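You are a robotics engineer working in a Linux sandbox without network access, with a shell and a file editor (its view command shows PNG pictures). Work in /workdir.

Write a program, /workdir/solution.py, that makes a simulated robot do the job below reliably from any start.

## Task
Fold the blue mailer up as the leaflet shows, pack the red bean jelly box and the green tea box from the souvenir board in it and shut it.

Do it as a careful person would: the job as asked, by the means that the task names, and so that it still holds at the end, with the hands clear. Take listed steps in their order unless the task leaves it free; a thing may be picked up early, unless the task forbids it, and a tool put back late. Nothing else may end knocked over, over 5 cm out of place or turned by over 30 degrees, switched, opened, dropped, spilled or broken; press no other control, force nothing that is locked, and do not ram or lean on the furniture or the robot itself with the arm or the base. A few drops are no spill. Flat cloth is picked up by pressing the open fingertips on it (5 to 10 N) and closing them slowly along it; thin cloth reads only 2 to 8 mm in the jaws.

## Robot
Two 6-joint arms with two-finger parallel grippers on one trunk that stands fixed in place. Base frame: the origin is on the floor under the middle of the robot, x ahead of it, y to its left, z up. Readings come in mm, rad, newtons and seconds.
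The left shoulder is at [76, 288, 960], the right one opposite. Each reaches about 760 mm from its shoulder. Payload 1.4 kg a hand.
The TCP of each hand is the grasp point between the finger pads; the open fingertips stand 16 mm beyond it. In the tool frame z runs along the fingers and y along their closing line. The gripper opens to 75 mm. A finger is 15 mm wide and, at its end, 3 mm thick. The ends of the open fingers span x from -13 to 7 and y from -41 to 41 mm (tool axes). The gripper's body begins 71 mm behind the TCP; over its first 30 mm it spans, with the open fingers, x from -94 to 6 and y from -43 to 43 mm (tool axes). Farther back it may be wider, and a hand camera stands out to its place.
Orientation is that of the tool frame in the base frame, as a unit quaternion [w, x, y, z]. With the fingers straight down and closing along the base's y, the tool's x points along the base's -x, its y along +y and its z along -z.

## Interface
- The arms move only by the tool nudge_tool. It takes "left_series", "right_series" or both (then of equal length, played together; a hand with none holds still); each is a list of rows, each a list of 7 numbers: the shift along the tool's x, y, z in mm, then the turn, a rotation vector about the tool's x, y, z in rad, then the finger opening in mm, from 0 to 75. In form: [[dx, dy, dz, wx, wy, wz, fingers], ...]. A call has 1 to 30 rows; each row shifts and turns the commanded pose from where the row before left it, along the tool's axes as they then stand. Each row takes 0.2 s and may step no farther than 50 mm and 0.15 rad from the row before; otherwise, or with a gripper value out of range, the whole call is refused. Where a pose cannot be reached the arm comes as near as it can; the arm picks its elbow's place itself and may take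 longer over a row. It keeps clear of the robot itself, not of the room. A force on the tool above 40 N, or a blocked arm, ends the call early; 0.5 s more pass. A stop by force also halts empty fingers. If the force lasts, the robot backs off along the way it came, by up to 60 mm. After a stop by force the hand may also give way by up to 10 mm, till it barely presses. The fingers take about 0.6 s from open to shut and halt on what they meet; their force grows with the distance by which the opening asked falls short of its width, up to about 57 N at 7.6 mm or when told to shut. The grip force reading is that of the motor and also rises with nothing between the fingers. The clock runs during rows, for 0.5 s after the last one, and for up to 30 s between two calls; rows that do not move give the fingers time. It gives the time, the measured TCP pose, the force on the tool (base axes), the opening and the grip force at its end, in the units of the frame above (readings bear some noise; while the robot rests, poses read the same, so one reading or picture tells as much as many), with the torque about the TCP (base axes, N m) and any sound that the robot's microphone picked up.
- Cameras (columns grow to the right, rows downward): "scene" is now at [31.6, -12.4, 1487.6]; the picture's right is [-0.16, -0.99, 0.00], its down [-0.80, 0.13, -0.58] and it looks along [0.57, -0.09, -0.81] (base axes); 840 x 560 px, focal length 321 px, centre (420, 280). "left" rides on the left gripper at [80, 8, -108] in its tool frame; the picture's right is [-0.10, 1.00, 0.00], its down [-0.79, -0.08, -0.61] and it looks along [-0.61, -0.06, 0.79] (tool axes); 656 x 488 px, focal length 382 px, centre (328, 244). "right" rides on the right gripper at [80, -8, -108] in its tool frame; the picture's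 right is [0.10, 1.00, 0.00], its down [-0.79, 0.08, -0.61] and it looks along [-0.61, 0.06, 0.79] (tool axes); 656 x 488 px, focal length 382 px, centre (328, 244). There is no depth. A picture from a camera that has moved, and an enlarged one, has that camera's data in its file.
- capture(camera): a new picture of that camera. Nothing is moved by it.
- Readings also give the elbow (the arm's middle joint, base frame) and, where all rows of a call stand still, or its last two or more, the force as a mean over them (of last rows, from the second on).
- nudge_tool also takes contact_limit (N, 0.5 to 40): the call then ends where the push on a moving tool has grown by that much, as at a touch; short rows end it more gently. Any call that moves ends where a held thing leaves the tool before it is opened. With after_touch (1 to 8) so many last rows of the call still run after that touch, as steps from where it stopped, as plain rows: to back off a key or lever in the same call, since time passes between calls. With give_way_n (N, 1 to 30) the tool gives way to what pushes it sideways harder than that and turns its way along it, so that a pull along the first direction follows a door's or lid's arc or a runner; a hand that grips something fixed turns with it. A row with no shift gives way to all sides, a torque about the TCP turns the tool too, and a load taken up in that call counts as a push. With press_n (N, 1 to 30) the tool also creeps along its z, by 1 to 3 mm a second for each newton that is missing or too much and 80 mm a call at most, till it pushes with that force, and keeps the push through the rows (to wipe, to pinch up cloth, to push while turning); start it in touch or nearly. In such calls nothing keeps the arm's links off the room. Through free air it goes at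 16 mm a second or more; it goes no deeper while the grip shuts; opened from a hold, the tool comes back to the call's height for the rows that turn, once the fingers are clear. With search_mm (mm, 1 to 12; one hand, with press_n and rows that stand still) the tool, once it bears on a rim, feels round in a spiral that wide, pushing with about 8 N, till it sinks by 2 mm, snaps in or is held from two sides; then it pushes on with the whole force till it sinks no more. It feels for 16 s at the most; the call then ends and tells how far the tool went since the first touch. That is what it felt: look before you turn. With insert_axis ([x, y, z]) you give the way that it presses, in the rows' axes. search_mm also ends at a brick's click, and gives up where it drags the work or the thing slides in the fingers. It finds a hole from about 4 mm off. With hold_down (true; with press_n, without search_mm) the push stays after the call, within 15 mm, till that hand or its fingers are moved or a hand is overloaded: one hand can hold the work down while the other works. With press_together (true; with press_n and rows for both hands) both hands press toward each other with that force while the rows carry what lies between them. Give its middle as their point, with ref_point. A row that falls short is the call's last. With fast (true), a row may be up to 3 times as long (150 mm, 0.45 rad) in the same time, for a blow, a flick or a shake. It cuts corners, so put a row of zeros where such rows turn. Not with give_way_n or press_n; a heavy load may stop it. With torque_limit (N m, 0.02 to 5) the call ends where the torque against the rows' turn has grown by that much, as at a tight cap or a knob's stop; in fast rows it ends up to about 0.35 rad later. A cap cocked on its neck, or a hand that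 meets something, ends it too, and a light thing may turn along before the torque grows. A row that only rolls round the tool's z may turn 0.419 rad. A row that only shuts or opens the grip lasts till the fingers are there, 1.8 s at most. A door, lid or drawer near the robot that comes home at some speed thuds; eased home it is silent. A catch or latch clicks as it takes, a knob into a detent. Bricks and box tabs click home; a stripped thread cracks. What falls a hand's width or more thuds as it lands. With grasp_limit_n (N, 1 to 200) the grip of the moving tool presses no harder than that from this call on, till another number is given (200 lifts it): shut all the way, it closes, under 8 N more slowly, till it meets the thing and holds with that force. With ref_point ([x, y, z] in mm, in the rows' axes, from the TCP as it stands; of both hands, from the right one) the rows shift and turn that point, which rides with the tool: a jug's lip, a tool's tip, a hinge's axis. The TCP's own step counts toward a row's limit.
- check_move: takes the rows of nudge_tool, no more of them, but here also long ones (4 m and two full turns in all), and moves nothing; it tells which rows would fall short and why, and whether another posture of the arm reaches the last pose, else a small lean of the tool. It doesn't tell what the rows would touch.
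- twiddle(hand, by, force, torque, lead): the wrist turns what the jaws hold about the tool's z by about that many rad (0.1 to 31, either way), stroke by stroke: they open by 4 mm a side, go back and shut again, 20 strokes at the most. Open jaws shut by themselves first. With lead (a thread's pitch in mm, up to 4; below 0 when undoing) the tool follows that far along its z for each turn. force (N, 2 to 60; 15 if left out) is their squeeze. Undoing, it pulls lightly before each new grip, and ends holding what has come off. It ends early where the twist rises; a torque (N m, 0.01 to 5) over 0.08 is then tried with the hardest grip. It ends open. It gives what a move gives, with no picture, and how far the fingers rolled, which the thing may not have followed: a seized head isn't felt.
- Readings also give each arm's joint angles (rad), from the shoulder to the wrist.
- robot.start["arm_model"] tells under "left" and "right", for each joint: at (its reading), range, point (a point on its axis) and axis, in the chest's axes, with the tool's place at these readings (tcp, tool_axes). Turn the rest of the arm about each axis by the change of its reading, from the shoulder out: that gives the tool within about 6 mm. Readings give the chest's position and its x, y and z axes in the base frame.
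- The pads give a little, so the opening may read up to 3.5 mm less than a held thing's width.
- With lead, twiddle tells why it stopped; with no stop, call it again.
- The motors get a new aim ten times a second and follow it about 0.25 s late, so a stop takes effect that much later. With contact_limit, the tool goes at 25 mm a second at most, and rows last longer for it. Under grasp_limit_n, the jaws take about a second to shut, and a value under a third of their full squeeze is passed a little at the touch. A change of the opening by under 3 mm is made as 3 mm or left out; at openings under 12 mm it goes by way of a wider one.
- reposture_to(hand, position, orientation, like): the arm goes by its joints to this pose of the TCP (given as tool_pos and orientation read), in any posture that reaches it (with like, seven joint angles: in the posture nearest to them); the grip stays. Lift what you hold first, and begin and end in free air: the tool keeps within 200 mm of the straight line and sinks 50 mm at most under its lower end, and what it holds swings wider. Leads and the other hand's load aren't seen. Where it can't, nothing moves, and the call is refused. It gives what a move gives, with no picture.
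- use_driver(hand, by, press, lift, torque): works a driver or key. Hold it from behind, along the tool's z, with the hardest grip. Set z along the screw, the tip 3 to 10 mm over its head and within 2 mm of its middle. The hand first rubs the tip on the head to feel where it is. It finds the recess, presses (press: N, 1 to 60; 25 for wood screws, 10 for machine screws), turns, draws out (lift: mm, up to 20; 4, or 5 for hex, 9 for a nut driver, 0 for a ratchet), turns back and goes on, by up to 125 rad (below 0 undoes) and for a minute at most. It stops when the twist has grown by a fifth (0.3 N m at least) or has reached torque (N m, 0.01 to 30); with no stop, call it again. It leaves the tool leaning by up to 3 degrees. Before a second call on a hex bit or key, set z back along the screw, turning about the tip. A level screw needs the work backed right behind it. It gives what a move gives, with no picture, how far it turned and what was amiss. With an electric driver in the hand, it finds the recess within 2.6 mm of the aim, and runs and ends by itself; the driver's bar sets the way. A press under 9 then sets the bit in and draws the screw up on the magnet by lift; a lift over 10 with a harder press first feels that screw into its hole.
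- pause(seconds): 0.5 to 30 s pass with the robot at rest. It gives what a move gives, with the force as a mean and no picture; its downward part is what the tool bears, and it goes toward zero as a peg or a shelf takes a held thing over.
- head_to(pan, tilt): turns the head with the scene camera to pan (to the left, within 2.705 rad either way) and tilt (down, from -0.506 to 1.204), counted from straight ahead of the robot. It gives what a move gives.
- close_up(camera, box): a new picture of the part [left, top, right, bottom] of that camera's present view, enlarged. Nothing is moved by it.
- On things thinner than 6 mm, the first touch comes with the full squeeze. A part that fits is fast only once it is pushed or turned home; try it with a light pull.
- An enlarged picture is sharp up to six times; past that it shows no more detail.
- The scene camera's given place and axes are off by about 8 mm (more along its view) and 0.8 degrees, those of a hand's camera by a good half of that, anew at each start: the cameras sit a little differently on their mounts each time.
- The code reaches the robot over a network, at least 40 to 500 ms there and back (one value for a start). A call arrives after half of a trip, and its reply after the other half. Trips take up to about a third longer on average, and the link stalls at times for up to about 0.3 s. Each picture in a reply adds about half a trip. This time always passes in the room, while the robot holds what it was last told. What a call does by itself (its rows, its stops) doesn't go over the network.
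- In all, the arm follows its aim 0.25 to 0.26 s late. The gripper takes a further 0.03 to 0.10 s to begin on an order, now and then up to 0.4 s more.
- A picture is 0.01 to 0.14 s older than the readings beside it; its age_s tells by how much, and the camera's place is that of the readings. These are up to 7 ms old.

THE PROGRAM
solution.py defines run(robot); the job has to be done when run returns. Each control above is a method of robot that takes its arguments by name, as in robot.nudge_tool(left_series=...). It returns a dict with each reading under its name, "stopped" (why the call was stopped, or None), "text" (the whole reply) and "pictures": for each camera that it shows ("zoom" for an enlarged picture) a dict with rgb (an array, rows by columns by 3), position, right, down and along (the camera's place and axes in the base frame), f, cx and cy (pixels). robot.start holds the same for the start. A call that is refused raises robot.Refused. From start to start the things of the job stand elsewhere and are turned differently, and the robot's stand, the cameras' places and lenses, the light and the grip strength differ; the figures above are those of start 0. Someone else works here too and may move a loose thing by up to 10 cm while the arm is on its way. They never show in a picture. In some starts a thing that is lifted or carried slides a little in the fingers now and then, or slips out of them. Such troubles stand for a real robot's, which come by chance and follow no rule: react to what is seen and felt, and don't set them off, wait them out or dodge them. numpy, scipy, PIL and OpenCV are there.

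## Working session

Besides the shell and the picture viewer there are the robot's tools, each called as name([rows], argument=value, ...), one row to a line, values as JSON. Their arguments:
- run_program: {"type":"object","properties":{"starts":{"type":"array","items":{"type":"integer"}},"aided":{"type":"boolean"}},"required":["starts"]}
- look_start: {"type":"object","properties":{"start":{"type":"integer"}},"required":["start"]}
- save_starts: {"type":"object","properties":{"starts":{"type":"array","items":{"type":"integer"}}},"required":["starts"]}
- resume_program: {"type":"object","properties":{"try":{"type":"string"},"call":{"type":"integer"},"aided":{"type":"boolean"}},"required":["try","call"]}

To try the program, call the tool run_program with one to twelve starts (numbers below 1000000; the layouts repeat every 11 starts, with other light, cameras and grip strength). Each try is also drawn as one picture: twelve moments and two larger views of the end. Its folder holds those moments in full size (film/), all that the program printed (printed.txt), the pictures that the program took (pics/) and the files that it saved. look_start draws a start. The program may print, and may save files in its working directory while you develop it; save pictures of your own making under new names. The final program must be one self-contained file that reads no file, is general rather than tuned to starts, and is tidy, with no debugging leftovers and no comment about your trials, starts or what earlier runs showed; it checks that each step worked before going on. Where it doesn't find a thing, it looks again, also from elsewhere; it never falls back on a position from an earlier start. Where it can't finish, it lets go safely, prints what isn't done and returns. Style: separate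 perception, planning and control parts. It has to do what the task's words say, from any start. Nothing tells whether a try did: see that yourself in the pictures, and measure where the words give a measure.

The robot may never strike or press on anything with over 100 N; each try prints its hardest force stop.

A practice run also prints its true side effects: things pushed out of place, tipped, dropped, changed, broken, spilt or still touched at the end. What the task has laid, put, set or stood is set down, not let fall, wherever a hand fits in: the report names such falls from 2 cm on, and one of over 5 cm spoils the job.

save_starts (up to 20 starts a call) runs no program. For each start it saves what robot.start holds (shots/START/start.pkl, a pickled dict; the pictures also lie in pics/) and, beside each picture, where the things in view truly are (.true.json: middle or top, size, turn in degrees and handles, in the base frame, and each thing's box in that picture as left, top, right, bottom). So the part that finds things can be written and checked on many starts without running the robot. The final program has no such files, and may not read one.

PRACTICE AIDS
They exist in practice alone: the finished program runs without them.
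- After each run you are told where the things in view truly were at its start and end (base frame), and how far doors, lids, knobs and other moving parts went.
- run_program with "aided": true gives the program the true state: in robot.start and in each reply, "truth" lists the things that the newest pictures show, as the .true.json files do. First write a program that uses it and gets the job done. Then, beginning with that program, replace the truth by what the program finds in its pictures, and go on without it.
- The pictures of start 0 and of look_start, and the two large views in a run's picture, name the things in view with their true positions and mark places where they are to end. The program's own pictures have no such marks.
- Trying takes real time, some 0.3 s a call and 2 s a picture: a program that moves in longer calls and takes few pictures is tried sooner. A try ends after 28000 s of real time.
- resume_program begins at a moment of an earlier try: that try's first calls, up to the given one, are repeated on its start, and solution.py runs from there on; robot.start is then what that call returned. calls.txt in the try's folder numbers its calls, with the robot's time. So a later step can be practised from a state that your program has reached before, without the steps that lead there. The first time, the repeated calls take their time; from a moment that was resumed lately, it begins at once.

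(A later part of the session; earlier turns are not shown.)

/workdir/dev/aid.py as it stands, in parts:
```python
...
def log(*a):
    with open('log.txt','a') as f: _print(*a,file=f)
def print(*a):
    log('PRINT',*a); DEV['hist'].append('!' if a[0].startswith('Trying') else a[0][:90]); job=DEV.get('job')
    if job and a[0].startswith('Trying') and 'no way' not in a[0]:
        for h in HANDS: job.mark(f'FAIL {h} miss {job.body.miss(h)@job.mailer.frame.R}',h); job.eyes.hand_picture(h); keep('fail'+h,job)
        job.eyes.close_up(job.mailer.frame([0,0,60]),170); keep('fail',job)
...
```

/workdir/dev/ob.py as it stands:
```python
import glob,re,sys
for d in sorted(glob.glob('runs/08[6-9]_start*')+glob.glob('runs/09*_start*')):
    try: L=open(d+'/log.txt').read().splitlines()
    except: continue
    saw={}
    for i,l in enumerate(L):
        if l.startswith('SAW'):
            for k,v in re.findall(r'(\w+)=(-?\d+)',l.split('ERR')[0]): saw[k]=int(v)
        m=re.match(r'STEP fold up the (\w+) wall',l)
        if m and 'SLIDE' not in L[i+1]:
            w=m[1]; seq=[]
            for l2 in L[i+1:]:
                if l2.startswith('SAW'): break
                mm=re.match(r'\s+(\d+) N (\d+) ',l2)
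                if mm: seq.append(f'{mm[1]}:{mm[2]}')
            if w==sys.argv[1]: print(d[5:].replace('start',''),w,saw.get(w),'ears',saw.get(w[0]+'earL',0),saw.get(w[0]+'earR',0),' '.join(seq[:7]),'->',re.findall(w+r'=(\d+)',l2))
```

```bash
cd /workdir && cat > dev/ob2.py <<'E'
import glob,re,sys,math
for d in sorted(glob.glob('runs/08[7-9]_start*')+glob.glob('runs/09*_start*')):
    try: L=open(d+'/log.txt').read().splitlines()
    except: continue
    for i,l in enumerate(L):
        m=re.match(r'STEP fold up the (front) wall',l)
        if m and 'SLIDE' not in L[i+1]:
            w=m[1]; seq=[]
            for l2 in L[i+1:]:
                if l2.startswith('SAW'): break
                mm=re.match(r'\s+(\d+) N (\d+) #\d+ \[\s*(-?\d+)\s+(-?\d+)\s+(-?\d+)',l2)
                if mm: seq.append(f'{mm[2]}/{math.hypot(int(mm[4])+56.5,int(mm[5])-1.5):.0f}')
            print(d[5:].replace('start',''),' '.join(seq[:9]))
E
python dev/ob2.py; sed -n 1,323p src/45_planning.py
```

```text
087_55 138/55 139/55 141/55 143/55 146/55 147/55 148/55 148/55 148/55
087_56 129/50 130/49 134/49 141/49 143/49 145/48 145/48 146/49 146/49
087_57 128/53 133/54 141/55 143/55 145/54 147/55 147/55 147/55 147/55
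087_58 130/51 132/52 136/52 141/52 144/52 147/52 147/52 147/52 147/52
087_59 129/52 132/52 140/53 142/52 144/53 146/53 147/52 147/52 147/52
087_60 131/56 139/57 142/57 144/57 146/57 148/57 148/56 148/56 148/56
087_61 
087_61 
087_61 
087_61 134/59 134/59 135/59 136/60 139/60 140/59 140/59 140/59 140/58
087_61 127/49 130/48 133/48 139/47 141/47 146/49 146/49 146/49 146/49
087_63 133/56 134/56 141/57 143/57 145/56 147/56 148/56 148/56 148/56
087_64 130/52 132/53 138/52 143/52 147/53 147/53 147/53 147/52 148/53
087_65 
087_65 134/56 143/56 144/56 147/57 148/57 147/56 147/56 147/56
087_67 129/49 129/48 132/47 132/47 143/48 145/47 145/47 145/47 145/47
087_73 122/53 123/52 154/40 153/40 152/39 150/42
088_66 132/54 138/54 140/53 142/53 146/54 146/54 147/53 148/53 148/53
088_68 128/56 135/55 140/56 143/56 146/56 148/56 148/56 148/56 148/56
088_69 129/47 131/48 135/48 141/49 144/49 144/49 144/49 146/49 147/50
088_70 134/55 139/56 140/55 144/55 147/56 147/56 147/56 147/55 149/56
088_71 125/46 128/47 133/47 140/47 141/47 144/46 144/46 144/46 145/47
088_72 125/48 126/47 133/47 135/47 139/47 140/47 141/47 141/47 142/47
088_74 129/52 132/52 134/51 141/52 142/52 144/51 145/53 146/52 146/52
088_75 129/52 130/51 137/51 141/52 144/51 146/51 147/52 147/52 147/52
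088_76 129/50 130/50 135/50 140/50 142/50 144/50 145/50 145/50 145/50
088_83 125/51 129/50 135/51 139/51 142/51 144/51 145/51 145/51 145/51
088_84 130/50 131/50 136/50 141/50 146/50 147/50 148/50 147/50 147/51
088_95 119/56 121/56 124/52 136/44 147/40 148/38 151/37 152/37 151/38
# ---------------------------------------------------------------------------
# Planning: poses and ways that the arms reach without touching what they should not
# ---------------------------------------------------------------------------
RANDOM = np.random.default_rng(0)
NO_PUSH = np.zeros(3)
NOTHING = np.zeros((0, 4))
BENCH_FRONT, BENCH_TOP = 165.0, 925.0           # the robot's own stand
FIELD_LOW, FIELD_HIGH, FIELD_STEP = np.array([-150, 0, -250]), np.array([155, 120, 70]), 2.5
CORNERS = sorted(product(range(-160, 161, 40), range(-160, 161, 40), (0, 40, 90)), key=np.linalg.norm)      # of a way, from its middle

# Where the tool should truly be, its opening, and the force that its point `at` should exert (None: as before).
Aim = namedtuple("Aim", "pose grip push at", defaults=(None, None, None, None))
# The tool's point `at` is to be on `point`, with one of the given axes; card: the mailer's points at that moment.
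Stop = namedtuple("Stop", "point axes card grip push at", defaults=(0, NO_PUSH, TIP))
Route = namedtuple("Route", "cost hand aims hold", defaults=((),))       # hold: aims of the other hand
NO_ROUTE = Route(math.inf, None, [])


def _all_axes():
    axes = []
    for tilt in range(0, 91, 10):
        count = max(1, round(30 * math.sin(math.radians(tilt))))
        for azimuth in np.arange(count) * 360 / count:
            lean = turn(turn(Z, azimuth) @ X, tilt) @ axes_from(-Z, x=X)
            axes += [lean @ turn(Z, roll) for roll in range(0, 360, 20)]
    return np.array(axes)


ANY_AXES = _all_axes()


@lru_cache(maxsize=None)
def hand_field(opening):
    grid = np.stack(np.meshgrid(*(np.arange(a, b + 1, FIELD_STEP, dtype=np.float32) for a, b in zip(FIELD_LOW, FIELD_HIGH)),
                                indexing="ij"), -1)
    return hand_distance(grid, opening).astype(np.float32)


@lru_cache(maxsize=None)
def hand_skin(opening):
    shares = np.array([[1, 0], [0.5, 0.5], [0, 1]])
    return thinned(np.vstack([np.kron(np.kron(shares, shares), shares) @ hull for hull in hand_hulls(opening)]), 12)


def thinned(points, step):
    return points[np.unique(np.floor(points / step), axis=0, return_index=True)[1]]


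def swept(stops):
    """The card at all these stops at once."""
    return Card(thinned(np.vstack([stop.card.points for stop in stops]), 8), stops[0].card.sheets)


def balls(centres, radius):
    return np.c_[centres, np.full(len(centres), radius)]


def arm_solid(arm, aims):
    """Balls (x, y, z, radius) that stand for an arm, and for its command, at all these aims."""
    parts = [NOTHING]
    for aim in aims:
        for pose in [aim.pose] + ([arm.led_pose(aim.pose, aim.push, aim.at)] if np.any(aim.push) else []):
            parts += [balls(pose(hand_skin(round(aim.grip))), 0),
                      balls(arm.postures(pose.p[None], pose.R[None])[2][0], arm.BALL_RADIUS)]
    return thinned(np.vstack(parts), 14)


def hand_gaps(p, R, opening, points):
    """For each tool pose and point: its distance from the gripper, and how far it is behind the fingertips."""
    local = points.astype(np.float32) @ R.astype(np.float32) - (p[:, None] @ R).astype(np.float32)
    local[..., 1] = np.abs(local[..., 1])
    field = hand_field(5 * round(opening / 5))
    cell = [np.clip((local[..., k] - float(FIELD_LOW[k])) / FIELD_STEP + 0.5, 0, field.shape[k] - 1).astype(np.int32)
            for k in range(3)]
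    return field[tuple(cell)], float(TIP[2]) - local[..., 2]


class Room:
    """The table top and what stands on it beside the mailer."""

    slack = 0               # how much farther than usual an arm may push the springy card aside

    def __init__(self, table, outline=((0, -900), (900, -900), (900, 900), (0, 900))):
        self.table, self.outline = table, np.array(outline, np.float32)
        self.things = NOTHING

    def support(self, points):
        """How far inside the table's edge these points lie, at least."""
        return min(cv2.pointPolygonTest(self.outline, (float(x), float(y)), True) for x, y, _ in np.atleast_2d(points))

    def clearances(self, mailer, frames):
        """How far the mailer's low parts are from the things on the table when it stands at each of these frames."""
        card = mailer.frame.local(mailer.card().points)
        gaps = cKDTree(card[card[:, 2] < 45, :2]).query([frame.local(self.things[:, :3])[:, :2] for frame in frames], distance_upper_bound=100)[0]
        return np.min(gaps - self.things[:, 3], axis=1, initial=100)

    def slide_way(self, mailer, goal):
        """Frames along which the mailer gets to a goal, round what lies in its way, and a cost for the detour."""
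        start, shares = mailer.frame, np.linspace(0, 1, 19)
        first, last = self.clearances(mailer, [start, goal])
        wanted = np.interp(shares, (0, 0.3, 0.7, 1), np.minimum([first, 25, 25, last], 25))
        bows = [NO_PUSH] + [turn(Z, 45 * k) @ X * far for far in (30, 70, 120) for k in range(8)]
        detours = [(np.linalg.norm(bow) / 25 + 1.5 * abs(lead), bow, lead) for bow in bows for lead in (0, 0.5, -0.5, 1, -1)]
        best = math.inf, None
        for cost, bow, lead in sorted(detours, key=lambda detour: detour[0]):       # lead: how far the turn is ahead of the shift
            if cost >= best[0]:
                break
            turned, shifted = (np.clip(shares * (1 + abs(lead)) - max(0, late), 0, 1) for late in (-lead, lead))
            way = [Frame(start.p + (goal.p - start.p) * b + bow * 4 * share * (1 - share), start.towards(goal, a).R)
                   for share, a, b in zip(shares, turned, shifted)]
            short = max(0, np.max(wanted - self.clearances(mailer, way)), 45 - self.support([frame.p for frame in way[3:]]))
            if short < 10 and cost + short / 2 < best[0]:
                best = cost + short / 2, way
        return best

    def strain(self, arm, p, R, opening, card, solid, berth=0.0, leeway=7):
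        """Joint angles for tool poses, and a cost for nearing limits and obstacles (infinite where it won't do).

        The fingertips may touch the card and the table unless a berth is asked for.
        """
        q, margin, links = arm.postures(p, R)
        cost = np.where(margin > 0.06, (np.maximum(0, 0.25 - margin) / 0.1) ** 2, np.inf)
        across = -arm.side * q[:, 0]            # the elbow then nears the trunk
        cost += np.maximum(0, across - 0.7) ** 2
        for barred in arm.barred:
            cost += 3 * np.maximum(0, 1 - np.linalg.norm(q - barred, axis=1) / 0.3)

        def charge(shortfall, most):
            live = np.isfinite(cost)
            if live.any():
                short = np.maximum(shortfall(p[live], R[live], links[live]).reshape(live.sum(), -1).max(1), 0)
                cost[live] += np.where(short < most, (short / 2) ** 2, np.inf)

        def wanted(back):
            return np.maximum(np.clip(0.16 * (back - 25), -4, 10), berth or -4)

        def table(p, R, links):
            corners = np.vstack(hand_hulls(opening))
            x, z = (p[:, k:k + 1] + R[:, k] @ corners.T for k in (0, 2))
            lower = links[:, arm.LOWER_ARM] - arm.BALL_RADIUS
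            return np.c_[self.table + wanted(TIP[2] - corners[:, 2]) - z, np.minimum(BENCH_FRONT - x, BENCH_TOP - z),
                         self.table + 10 - lower[..., 2], np.minimum(BENCH_FRONT - lower[..., 0], BENCH_TOP - lower[..., 2]) + 18]

        def own_arm(p, R, links):
            return 55 - hand_distance((links[:, arm.UPPER_ARM] - p[:, None]) @ R, opening)

        def links_near(points, radius):
            tree = cKDTree(points)
            reach = arm.BALL_RADIUS + radius + 12
            return lambda p, R, links: reach - tree.query(links, distance_upper_bound=reach)[0]

        def near(points):
            return points[np.linalg.norm(points[:, :3] - p.mean(0), axis=1) < 270 + np.ptp(p, axis=0).max()]

        def hand_card(p, R, links):
            gap, back = hand_gaps(p, R, opening, near(card.points))
            return wanted(back) - gap

        def pierced(p, R, links):
            ends = p[:, None] + (FINGER_LINES + np.sign(FINGER_LINES) * Y * opening / 2) @ R.transpose(0, 2, 1)
            through = np.zeros(len(p), bool)
            for name, frame in card.sheets.items():
                a, b = frame.local(ends).reshape(len(p), -1, 2, 3).transpose(2, 0, 1, 3)
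                pose, line = np.nonzero(a[..., 2] * b[..., 2] < 0)
                a, b = a[pose, line], b[pose, line]
                through[pose[inside(PANELS[name].outline, a + (b - a) * a[:, 2:] / (a - b)[:, 2:])]] = True
            return through * 10.0

        def hand_solid(p, R, links):
            return 14 + near(solid)[:, 3] - hand_gaps(p, R, opening, near(solid)[:, :3])[0]

        solid = np.vstack([solid, self.things])
        checks = [table, own_arm, pierced] + [links_near(solid[solid[:, 3] == r, :3], r) for r in set(solid[:, 3])]
        for check in checks + [hand_solid] * bool(len(near(solid))):
            charge(check, leeway)
        for check in [links_near(card.points, 0)] + [hand_card] * bool(len(near(card.points))):
            charge(check, leeway + self.slack)
        return q, cost

    def route(self, arm, stops, solid=NOTHING):
        """Chooses the tool's axes at each stop so that the arm is strained and turned least."""
        layers = []
        for earlier, stop in zip([None] + stops, stops):
            p = stop.point - stop.axes @ stop.at
            q, cost = self.strain(arm, p, stop.axes, stop.grip, stop.card, solid)
            live = np.flatnonzero(np.isfinite(cost))
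            q, cost, axes, p, before = q[live], cost[live], stop.axes[live], p[live], None
            if layers and len(live):
                q0, cost0, axes0, p0, _ = layers[-1]
                swing = np.degrees(np.arccos(np.clip((axes.reshape(-1, 9) @ axes0.reshape(-1, 9).T - 1) / 2, -1, 1)))
                near = (swing < 30) & (axes[..., 2] @ axes0[..., 2].T > 0.955) & (np.abs(q[:, 5:] - q0[:, 5]) < 1)
                total = cost0 + np.where(near, (swing / 25) ** 2, np.inf)
                i, j = np.nonzero(np.isfinite(total))
                total[i, j] += self.brush((p0[j], axes0[j], earlier.card.points), (p[i], axes[i], stop.card.points), stop)
                cost, before = cost + total.min(1), total.argmin(1)
            if not np.isfinite(cost).any():
                return Route(math.inf, arm.hand, [])
            layers.append((q, cost, axes, p, before))
        aims, k = [], np.argmin(cost)
        for stop, (_, _, axes, p, before) in zip(stops[::-1], layers[::-1]):
            aims.insert(0, Aim(Frame(p[k], axes[k]), stop.grip, stop.push, stop.at))
            k = None if before is None else before[k]
        return Route(float(cost.min()), arm.hand, aims)

    @staticmethod
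    def brush(starts, ends, stop):
        """Costs for the card's coming near the gripper behind the fingertips on moves from stop to stop."""
        near = np.linalg.norm(stop.card.points - stop.point, axis=1) < 190
        near &= stop.card.points[:, 2] > stop.point[2]
        short = 0
        for share in (0.25, 0.5, 0.75):
            p, R, points = (a + (b - a) * share for a, b in zip(starts, ends))
            gap, back = hand_gaps(p, R / np.linalg.norm(R, axis=1, keepdims=True), stop.grip, points[near])
            short = np.maximum(short, np.max(np.minimum(0.4 * (back - 30), 22) - gap, axis=1, initial=0))
        return (short / 9) ** 3

    def held_route(self, arm, stops, cost, solid=NOTHING):
        """Like route, for a hand that keeps one of several holds throughout; each hold has a cost of its own."""
        cost, places = np.array(cost, float), []
        for k, stop in enumerate(stops):
            places.append(stop.point - (stop.axes @ stop.at[..., None])[..., 0])
            cost[arm.postures(places[k], stop.axes)[1] <= 0.06] = np.inf
            if not np.isfinite(cost).any():
                return Route(math.inf, arm.hand, [])
        for stop, p in zip(stops, places):
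            live = np.isfinite(cost)
            cost[live] += self.strain(arm, p[live], stop.axes[live], stop.grip, stop.card, solid)[1]
            if not np.isfinite(cost).any():
                return Route(math.inf, arm.hand, [])
        k = np.argmin(cost)
        return Route(float(cost[k]), arm.hand, [Aim(Frame(p[k], stop.axes[k]), stop.grip, stop.push, stop.at[k])
                                                for stop, p in zip(stops, places)])

    def press(self, arm, point, force, card, solid):
        """The route on which the shut fingertips press down on a point, as hard as the arm's command may lead."""
        p = point - ANY_AXES @ BALL
        q, cost = self.strain(arm, p, ANY_AXES, 0, card, solid)
        tries = [(k, share) for k in np.argsort(cost + ANY_AXES[:, 2, 2])[:40] for share in (1, 0.8, 0.6) if np.isfinite(cost[k])]
        if not tries or self.support(point) < 8:
            return Route(math.inf, arm.hand, [])
        aims = [Aim(Frame(p[k], ANY_AXES[k]), 0, -Z * force * share, BALL) for k, share in tries]
        led = [arm.led_pose(aim.pose, aim.push, BALL) for aim in aims]
        cost = np.array([cost[k] + 15 * (1 - share) + 0.3 * ANY_AXES[k, 2, 2] for k, share in tries])
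        cost += Room(0).strain(arm, np.array([a.p for a in led]), np.array([a.R for a in led]), 0, Card(card.points[:0], {}), solid)[1] / 4
        return Route(float(cost.min()), arm.hand, [aims[np.argmin(cost)]])

    def standoff(self, arm, pose, opening, card, solid):
        """A pose in free air from which a straight move leads to this one."""
        back = -pose.R[:, 2]
        ways = [unit(a * back + b * Z + side) for a, b in ((1, 0), (1, 1), (0, 1), (0.2, 0.2))
                for side in [NO_PUSH] + [turn(Z, k * 45) @ X * 0.6 for k in range(8)]]
        shifts = np.array([way * length for length in (30, 50, 75, 12) for way in ways] + [NO_PUSH])
        R = np.repeat(pose.R[None], len(shifts), 0)
        cost = np.arange(len(shifts)) / 50
        for share, berth in zip(np.arange(1, 9) / 8, (0, 2, 4, 6, 7, 8, 8, 16)):
            cost += np.minimum(self.strain(arm, pose.p + shifts * share, R, opening, card, solid, berth, 50)[1], 1000)
        return pose.shifted(shifts[np.argmin(cost)])

    def carry_way(self, arm, start, end, card, solid, load):
        """A cost, and poses along which a load (points in the tool's frame) is carried low, level and clear of everything."""
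        around, shares = cKDTree(np.vstack([card.points, solid[:, :3]])), np.linspace(0, 1, 25)
        yaw = math.degrees(to_rotvec(end.R @ start.R.T)[2])
        best = math.inf, None
        for corner, angle in product(CORNERS, (yaw, yaw - math.copysign(360, yaw))):
            p = start.p + np.outer(shares, end.p - start.p) + np.outer(1 - np.abs(2 * shares - 1), corner)
            R = turns(Z, shares * angle) @ start.R
            cost = np.linalg.norm(corner) / 20 + corner[2] / 8
            if cost < best[0] and arm.postures(p, R)[1].min() > 0.06:
                gaps = around.query(p[:, None] + load @ R.transpose(0, 2, 1), distance_upper_bound=28)[0].min(1)
                cost += np.sum(np.maximum(0, 28 - gaps) ** 2) / 8
                if cost < best[0] and gaps.min() > min(15, gaps[0], gaps[-1]) - 3:
                    cost += self.strain(arm, p, R, 0, card, solid, 22, 22)[1].sum()
                    best = min(best, (cost, list(map(Frame, p[2::2], R[2::2]))), key=lambda plan: plan[0])
        return best

    def way(self, arm, start, end, opening, card, solid):
        """Poses between which the joints can go straight from one pose to another through free air."""
        ends = [arm.postures(pose.p[None], pose.R[None])[0][0] for pose in (start, end)]
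        scale = np.array([450, 450, 400, 250, 180, 120])
        cramped = np.minimum(self.strain(arm, np.array([start.p, end.p]), np.array([start.R, end.R]), opening, card, solid, 12, 30)[1], 60)

        def length(a, b):
            return np.linalg.norm((a - b) * scale, axis=-1)

        def free_share(a, b, berth):
            qs = np.linspace(a, b, 3 + int(length(a, b) / 16))[1:-1]
            poses = [arm.true_pose(q) for q in qs]
            p, R = np.array([pose.p for pose in poses]), np.array([pose.R for pose in poses])
            from_ends = np.array([length(qs, q) for q in ends])
            midway = from_ends.min(0) > 70
            allowed = 10 + cramped @ np.clip(1.5 - from_ends / 80, 0, 1)
            blocked = np.zeros(len(qs), bool)
            for part, wanted in ((midway, berth), (~midway, 12)):
                if part.any():
                    blocked[part] = self.strain(arm, p[part], R[part], opening, card, solid, wanted, 30)[1] > allowed[part]
            return np.argmax(blocked) / (len(qs) + 1) if blocked.any() else 1

        trees = [[[q]] for q in ends]          # two trees of branches grow towards each other
        for k in range(700):
            berth = 28 if k < 120 else 14
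            mine, theirs = trees[k % 2], trees[1 - k % 2]
            branch = mine[0]
            if k:
                pose = arm.true_pose(mine[RANDOM.integers(len(mine))][-1] if k > 30 else branch[0])
                pose = pose.shifted(Z * RANDOM.uniform(0, 130) - pose.R[:, 2] * RANDOM.uniform(0, 90))
                q = arm.postures(pose.p[None], pose.R[None])[0][0] + RANDOM.normal(0, min(15 + k, 110), 6) / scale
                q = np.clip(q + (theirs[0][0] - q) * RANDOM.uniform() ** 2, arm.LOW + 0.2, arm.HIGH - 0.2)
                branch = min(mine, key=lambda branch: length(branch[-1], q))
                share = free_share(branch[-1], q, berth) - 0.15
                if share * length(branch[-1], q) < 20:
                    continue
                branch = branch + [branch[-1] + (q - branch[-1]) * share]
                mine.append(branch)
            other = min(theirs, key=lambda other: length(other[-1], branch[-1]))
            if free_share(branch[-1], other[-1], berth) == 1:
                way = (branch + other[::-1])[::1 if k % 2 == 0 else -1]
                for i in range(len(way) - 2, 0, -1):
                    if free_share(way[i - 1], way[i + 1], berth) == 1:
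                        del way[i]
                return [arm.true_pose(q) for q in way[1:-1]] + [end]
        raise Trouble("the %s arm has no free way" % arm.hand)
```

```bash
cd /workdir && grep -n -B12 -A12 "PRINT" runs/088_start84/log.txt | cut -c1-200 | head -80
```

```text
223-STEP fold in the lid's wingR: right 2.0 2.0 #749 t=1509
224-  drift [417.9 168.5 744.2]
225-  s #763 [124  72 116] g0/46 F6,10
226-  s #765 [123  49 114] g0/46 F4,12
227-  s #768 [122  37 115] g0/46 F4,11
228-  s #769 [111  23 114] g0/46 F7,11
229-  s #770 [ 96  13 114] g0/46 F5,11
230-  s #771 [ 79  12 115] g0/47 F4,11
231-  SHORT 773 right hand out of reach, approached as far as the arm can row 1 (row 1: the arm would meet the other arm; short by 4.0 mm and 0.017 rad)
232-  s #773 [ 60  17 115] g0/46 F3,11
233-  SHORT 774 right hand out of reach, approached as far as the arm can row 1 (row 1: the arm would meet the other arm; short by 11.0 mm and 0.0 rad)
234-  SHORT 775 right hand out of reach, approached as far as the arm can row 1 (row 1: the arm would meet the other arm; short by 8.0 mm and 0.017 rad)
235:PRINT Trying to fold in the lid's wingR: the right hand is held up
236-  FAIL left miss [ 0.2  0.6 -0.6] #776 [-26 -58  36] g2/60 F10,5 bearR=90 fearL=90 fearR=90 front=89 gw=179 gx=424 gy=191 gz=753 innerL=96 innerR=99 outerL=90 outerR=90 rw=179 rx=426 ry=130 rz=754
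237-  FAIL right miss [ 11.9 -14.7  -5.6] #778 [ 58  14 114] g0/46 F5,10 
238-SAW #792 0.76 wingR=73 y=169 
239-STEP fold in the lid's wingR: right 1.5 1.5 #792 t=1580
240-  drift [418.9 173.4 744.2]
241-  s #805 [104  16 114] g0/46 F5,11
242-  s #806 [ 87   7 113] g0/46 F5,12
243-  s #808 [ 72   8 112] g0/46 F4,12
244-  s #809 [ 59  16 118] g0/46 F3,11
245-  s #810 [ 46  28 120] g0/46 F8,11
246-  s #811 [ 37  44 119] g0/46 F5,11
247-SAW #823 0.80 wingR=101 
--
264-  s #881 [ 25  57 190] g75/0 F3,14
265-  s #882 [ 25  23 165] g62/0 F8,15
266-  s #885 [ 25   2 141] g55/1 F7,14
267-  s #886 [ 26 -12 123] g48/0 F4,14
268-  s #888 [ 27 -21 106] g45/2 F6,14
269-  s #889 [ 27 -28  90] g46/2 F5,14
270-  s #891 [ 27 -29  84] g46/2 F6,14
271-  in #891 [ 27 -29  84] g46/2 F6,14
272-SAW #899 0.62 lid=69 tuck=102 wingL=98 wingR=98 
273-STEP shut the lid: left 0.0 0.0 #899 t=1814
274-  home #906 [ -3 -31  64] g0/44 F9,4
275-SAW #912 0.68 lid=88 tuck=90 
276:PRINT The mailer is folded up, packed and shut.
```

```bash
cd /workdir && python dev/ob.py back; cat src/10_geometry.py src/65_eyes.py
```

```text
086_44 back 59 ears 0 0 8:139 10:141 13:143 16:145 17:148 17:148 15:149 -> ['92']
086_45 back 62 ears 3 0 8:144 10:148 10:148 9:148 7:148 7:147 -> ['88']
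086_46 back 63 ears 3 0 8:139 10:142 13:144 16:146 17:148 16:149 15:148 -> ['91']
086_47 back 56 ears 0 0 8:138 10:140 13:142 16:144 18:147 18:147 17:149 -> ['91']
086_48 back 61 ears 0 0 8:137 10:139 13:142 16:145 18:148 17:148 16:148 -> ['90']
086_49 back 62 ears 0 0 8:139 10:141 13:143 16:145 17:147 17:148 16:148 -> ['88']
086_50 back 58 ears 3 0 8:139 10:141 13:144 16:144 18:147 18:148 17:149 -> ['90']
086_51 back 61 ears 0 0 8:137 10:139 13:142 16:144 18:146 19:148 18:148 -> ['90']
086_52 back 65 ears 0 0 8:140 10:142 13:145 15:146 15:148 15:148 14:148 -> ['91']
086_53 back 59 ears 0 -1 8:137 10:140 13:142 16:145 18:147 17:148 17:148 -> ['89']
086_54 back 69 ears 4 0 8:139 10:142 13:144 16:146 17:148 16:148 14:149 -> ['88']
086_62 back 61 ears 0 0 8:140 10:143 13:145 15:147 14:148 14:149 12:149 -> ['90']
087_55 back 58 ears 0 0 8:137 10:141 13:143 16:145 17:147 17:148 16:148 -> ['90']
087_56 back 64 ears 0 0 8:140 10:143 13:146 14:147 14:148 13:148 12:148 -> ['88']
087_57 back 67 ears 3 0 8:139 10:141 13:143 16:147 16:147 16:148 15:148 -> ['91']
087_58 back 62 ears 0 0 8:138 10:141 13:143 16:145 17:148 17:148 15:148 -> ['90']
087_59 back 61 ears 0 0 8:138 10:141 13:143 16:147 16:147 15:148 15:148 -> ['89']
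087_60 back 62 ears 3 0 8:140 10:143 13:144 16:146 17:147 17:148 16:148 -> ['88']
087_61 back 61 ears 3 0 8:141 10:143 13:145 15:147 15:147 15:147 15:148 -> ['86']
087_63 back 62 ears 3 0 8:137 10:141 13:143 16:146 16:148 16:148 15:149 -> ['91']
087_64 back 67 ears 3 0 8:145 10:147 10:147 10:148 9:148 7:148 -> ['85']
087_65 back 67 ears 0 0 8:138 10:140 13:142 16:145 18:147 18:148 17:148 -> ['89']
087_67 back 62 ears 3 0 8:143 10:146 12:147 12:147 12:147 12:147 -> ['84']
087_67 back 70 ears -1 -5 8:141 10:144 13:145 15:146 15:148 15:148 14:148 -> ['89']
088_66 back 60 ears 0 0 8:137 10:139 13:141 16:143 18:146 19:148 18:149 -> ['90']
088_68 back 68 ears 4 -2 8:141 10:143 13:145 15:147 16:148 15:148 13:148 -> ['89']
088_69 back 58 ears 0 0 8:136 10:138 13:141 16:144 18:146 19:148 18:150 -> ['93']
088_70 back 60 ears 0 0 8:137 10:139 13:142 16:145 18:147 17:149 16:148 -> ['89']
088_71 back 62 ears 0 0 8:139 10:141 13:144 16:146 16:148 16:148 15:149 -> ['88']
088_72 back 55 ears 3 0 8:140 10:143 13:144 16:146 16:148 16:148 14:149 -> ['88']
088_74 back 57 ears 0 0 8:138 10:141 13:143 16:145 17:148 16:149 14:149 -> ['90']
088_75 back 59 ears 1 0 8:137 10:139 13:141 16:143 18:147 18:148 17:148 -> ['89']
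088_76 back 61 ears 0 0 8:140 10:142 13:144 16:147 16:147 16:148 15:148 -> ['89']
088_83 back 67 ears 3 0 8:140 10:143 13:146 14:148 14:148 12:148 12:148 -> ['89']
088_84 back 65 ears 0 0 8:138 10:141 13:142 16:146 17:148 16:148 15:148 -> ['89']
import math
import re
from collections import Counter, namedtuple
from contextlib import suppress
from functools import lru_cache
from itertools import product

import cv2
import numpy as np
from scipy.spatial import cKDTree
from scipy.spatial.transform import Rotation

# ---------------------------------------------------------------------------
# Geometry (millimetres; angles in degrees unless they are joint angles)
# ---------------------------------------------------------------------------
X, Y, Z = np.eye(3)
HANDS = ("left", "right")


class Trouble(Exception):
    """A step cannot be done."""


def unit(v):
    v = np.asarray(v, float)
    return v / math.sqrt(v @ v)


def cross(a, b):
    return np.array([a[1] * b[2] - a[2] * b[1], a[2] * b[0] - a[0] * b[2], a[0] * b[1] - a[1] * b[0]])


def from_rotvec(v):
    return cv2.Rodrigues(np.asarray(v, float))[0]


def to_rotvec(R):
    return Rotation.from_matrix(R).as_rotvec()


def turn(axis, degrees):
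    return from_rotvec(unit(axis) * math.radians(degrees))


def turns(axis, degrees):
    return Rotation.from_rotvec(np.outer(degrees, axis), degrees=True).as_matrix()


def axes_from(z, x=None, y=None):
    """Axes with the given z whose x (or y) is nearest to the given direction."""
    z = unit(z)
    if x is None:
        x = cross(y, z)
    x = unit(x - z * np.dot(x, z))
    return np.column_stack([x, cross(z, x), z])


class Frame:
    """A rigid placement: origin p and axes R."""

    def __init__(self, p=(0, 0, 0), R=np.eye(3)):
        self.p, self.R = np.asarray(p, float), R

    def __call__(self, points):
        return np.asarray(points, float) @ self.R.T + self.p

    def __matmul__(self, other):
        return Frame(self(other.p), self.R @ other.R)

    def local(self, points):
        return (np.asarray(points, float) - self.p) @ self.R

    def inverse(self):
        return Frame(-self.p @ self.R, self.R.T)

    def shifted(self, by):
        return Frame(self.p + by, self.R)

    def turned(self, R, about):
        return Frame(about + R @ (self.p - about), R @ self.R)

    def towards(self, other, share):
        return Frame(self.p + (other.p - self.p) * share, self.R @ from_rotvec(to_rotvec(self.R.T @ other.R) * share))


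def placed(point, R, at):
    """The frame with axes R whose own point `at` lies on `point`."""
    return Frame(np.asarray(point, float) - R @ np.asarray(at, float), R)


USUAL_TABLE = 740.0
GLOBE = np.array([unit(v) for v in product((-1, 0, 1), repeat=3) if any(v)])


class Eyes:
    """Takes pictures, each with its camera where it truly stands and the robot's own parts masked."""

    def __init__(self, body):
        self.body = body
        self.askew = Frame()                # the scene camera's true frame in its given one
        self.head = self.home = tuple(body.reply["head pan, tilt"])
        self.whole = None

    def _scene(self, shot):
        picture = Picture(shot)
        picture.camera = picture.camera @ self.askew
        for hand, arm in self.body.arms.items():
            pose = self.body.pose(hand)
            links = [centre + GLOBE * 55 for centre in arm.postures(pose.p[None], pose.R[None])[2][0]]
            picture.hide(links + [arm.foot + GLOBE * 90] + [pose(hull) for hull in hand_hulls(self.body.opening(hand))], 6)
        return picture

    def scene_picture(self):
        self.whole = self._scene(self.body.note(self.body.robot.capture(camera="scene"))["pictures"]["scene"])
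        return self.whole

    def look_round(self):
        """Scene pictures with the head as usual, then turned other ways."""
        for head in (self.home, (0.3, 1.0), (-0.3, 1.0), (0.7, 0.9), (-0.7, 0.9)):
            if head != self.head:
                self.head = head
                self.body.note(self.body.robot.head_to(pan=head[0], tilt=head[1]))
                self.body.pause(1)
            yield self.scene_picture()

    def close_up(self, points, margin):
        """The part of the scene camera's view that holds these points, enlarged."""
        size = np.array(self.whole.hidden.shape[::-1])
        uv = self.whole.project((np.reshape(points, (-1, 1, 3)) + GLOBE * margin).reshape(-1, 3))
        half = size * np.clip((np.ptp(uv, axis=0) / size).max(), 1 / 6, 1) / 2
        middle = np.clip((uv.min(0) + uv.max(0)) / 2, half, size - half)
        box = [int(v) for v in (*(middle - half), *(middle + half))]
        return self._scene(self.body.note(self.body.robot.close_up(camera="scene", box=box))["pictures"]["zoom"])

    def view_of_blank(self, blank):
        """The scene camera's frame in the flat blank's, or None where the blank isn't about there."""
        picture = self.close_up(np.vstack(blank.outlines()), 45)
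        camera, _, share = register_blank(picture, blank.frame.inverse() @ picture.camera, (25, 18, 12, 8, 5, 3, 3), np.array([30.0, 15]))
        return camera if share > 0.6 else None

    def find_blank(self):
        for whole in self.look_round():
            frame = spot_mailer(whole, Mailer(Frame([400, 0, USUAL_TABLE])), range(0, 360, 3))
            camera = frame and self.view_of_blank(Mailer(frame))
            if camera:
                self.home = self.head
                level = axes_from(Z, x=(self.whole.camera.R @ camera.R.T)[:, 0])
                return Mailer(placed(self.whole.camera.p, level, camera.p))
        raise Trouble("the flat mailer was not found")

    def view_of_mailer(self, likely, frame):
        """The mailer as it stands near a frame, and what share of its outline was found."""
        likely = [mailer.moved(frame) for mailer in likely]
        mailer, share = MailerFit(self.close_up(np.vstack([mailer.card().points[::9] for mailer in likely]), 50), likely).best()
        return mailer, share if np.linalg.norm(mailer.frame.p - frame.p) < 45 else 0

    def find_mailer(self, meant, before):
        """The mailer as it stands after a step, which may or may not have done what it was meant to."""
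        likely = [meant, before][:1 + (meant.angles != before.angles)]
        for whole in self.look_round():
            views = [self.view_of_mailer(likely, meant.frame)]
            for mailer in (meant, before):
                frame = views[-1][1] < 0.6 and spot_mailer(whole, mailer, range(-60, 61, 3))
                if frame:
                    views.append(self.view_of_mailer(likely, frame))
            mailer, share = max(views, key=lambda view: view[1])
            if share > 0.45:
                return mailer
        raise Trouble("the mailer was lost from sight")

    def view_of_good(self, name, spot, reach, table, mailer):
        """The box within reach of a spot, or None."""
        for _, near in patches(self.close_up(spot, reach), name, table):
            picture = self.close_up(near, 70)
            for hull, middle in patches(picture, name, table):
                picture.hide(mailer.screens(picture.camera.p, middle), 6)
                under = CARD if mailer.holds(middle) else BOARD
                good, misfit = fit_good(picture, name, hull, np.r_[middle[:2], table[0, 2] + under])
                if misfit < 2:
                    return good

    def find_good(self, name, likely, table, mailer):
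        """Looks for a box at some likely spots, and then all over the table."""
        spots = np.array(list(product((400, 640), (-130, 130, -390, 390, -650, 650), table[:1, 2])))
        for whole in self.look_round():
            for spot, reach in [(spot, 110) for spot in likely] + [(spot, 170) for spot in spots]:
                good = whole.holds(whole.project(spot)) and self.view_of_good(name, spot, reach, table, mailer)
                if good:
                    return good

    def align(self, camera):
        """Takes note of where the scene camera truly is."""
        self.askew = self.askew @ self.whole.camera.inverse() @ camera
        self.whole.camera = camera

    def hand_picture(self, hand):
        body = self.body
        picture = Picture(body.note(body.robot.capture(camera=hand))["pictures"][hand])
        w, x, y, z = body.reply[hand + "_orientation"]
        read = Frame(body.reply[hand + "_tool_pos"], Rotation.from_quat([x, y, z, w]).as_matrix())
        picture.mount = read.inverse() @ picture.camera
        picture.camera = body.arms[hand].true_camera(body.joints(hand), body.give(hand), picture.mount)
        picture.hide([body.pose(hand)(hull) for hull in hand_hulls(body.opening(hand))[:9]], 10)
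        return picture

    def is_under_hand(self, hand, good):
        """Whether the hand's camera shows a box where it was seen before."""
        picture = self.hand_picture(hand)
        expected = (picture.mask([good.corners()]) > 0) & (picture.hidden == 0)
        near, around = (tinted(picture, good.name, good.corners(margin)) for margin in (11, 35))
        filled = cv2.contourArea(cv2.convexHull(np.argwhere(near))) if near.any() else 0
        return filled >= 0.5 * expected.sum() and (around & ~near).sum() <= 0.15 * near.sum()


def survey_poses(arm, room, mailer, solid, count=10):
    """Postures, as unlike as can be, in which a hand's camera sees the flat blank."""
    rng = np.random.default_rng(1)
    R = ANY_AXES[rng.integers(len(ANY_AXES), size=40000)]
    p = mailer.frame(rng.uniform([-220, -150, 70], [220, 170, 180], (len(R), 3)))
    eye, gaze = p + R @ [80, 0, -108], R @ [-0.35, 0, 0.93]
    seen = mailer.frame.local(eye + gaze * (room.table - eye[:, 2:]) / np.minimum(gaze[:, 2:], -0.01))
    good = (gaze[:, 2] < -0.5) & (np.abs(seen[:, 0]) < 120) & (np.abs(seen[:, 1] - 20) < 90)
    q, cost = room.strain(arm, p[good], R[good], 75, mailer.card(), solid, 45)
    q = q[(cost < 1.5) & (q[:, 2] < 2.45)]
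    if len(q) < count:
        raise Trouble("the %s hand cannot look at the mailer" % arm.hand)
    chosen = [q[np.argmin(np.linalg.norm(q[:, 4:], axis=1))]]
    while len(chosen) < count:
        chosen.append(q[np.argmax(np.linalg.norm((q[:, None] - chosen) * [2, 2, 2, 1, 1, 0.6], axis=2).min(1))])
    tour = [chosen.pop(0)]
    while chosen:
        tour.append(chosen.pop(int(np.argmin(np.abs(np.array(chosen) - tour[-1]).max(1)))))
    return [arm.true_pose(q) for q in tour]


def survey(eyes, hands, mailer, spread):
    """Calibrates both arms on the flat blank; returns the blank as the arms find it."""
    body, guess, sightings = eyes.body, mailer.frame, []
    for hand in sorted(HANDS, key=lambda hand: np.linalg.norm(body.arms[hand].foot - guess.p)):
        for pose in survey_poses(body.arms[hand], hands.room, mailer, hands.solid(hand)):
            if body.arms[hand].solve(pose)[1] < 0.07:
                continue
            hands.travel(hand, pose, 75, mailer)
            picture = eyes.hand_picture(hand)
            camera, information, share = register_blank(picture, mailer.frame.inverse() @ picture.camera,
                                                        (50, 40, 30, 20, 12, 8, 5, 3, 3), np.array([8.0, 15]))
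            if share > 0.5:
                sightings.append(Sighting(hand, body.joints(hand), body.give(hand), picture.mount, camera, information))
                mailer = Mailer(calibrate(body.arms, sightings, guess, spread))
        if sum(sighting.hand == hand for sighting in sightings) < 4:
            raise Trouble("the %s hand's camera did not find the mailer" % hand)
        hands.park(hand, mailer)
    return mailer
```

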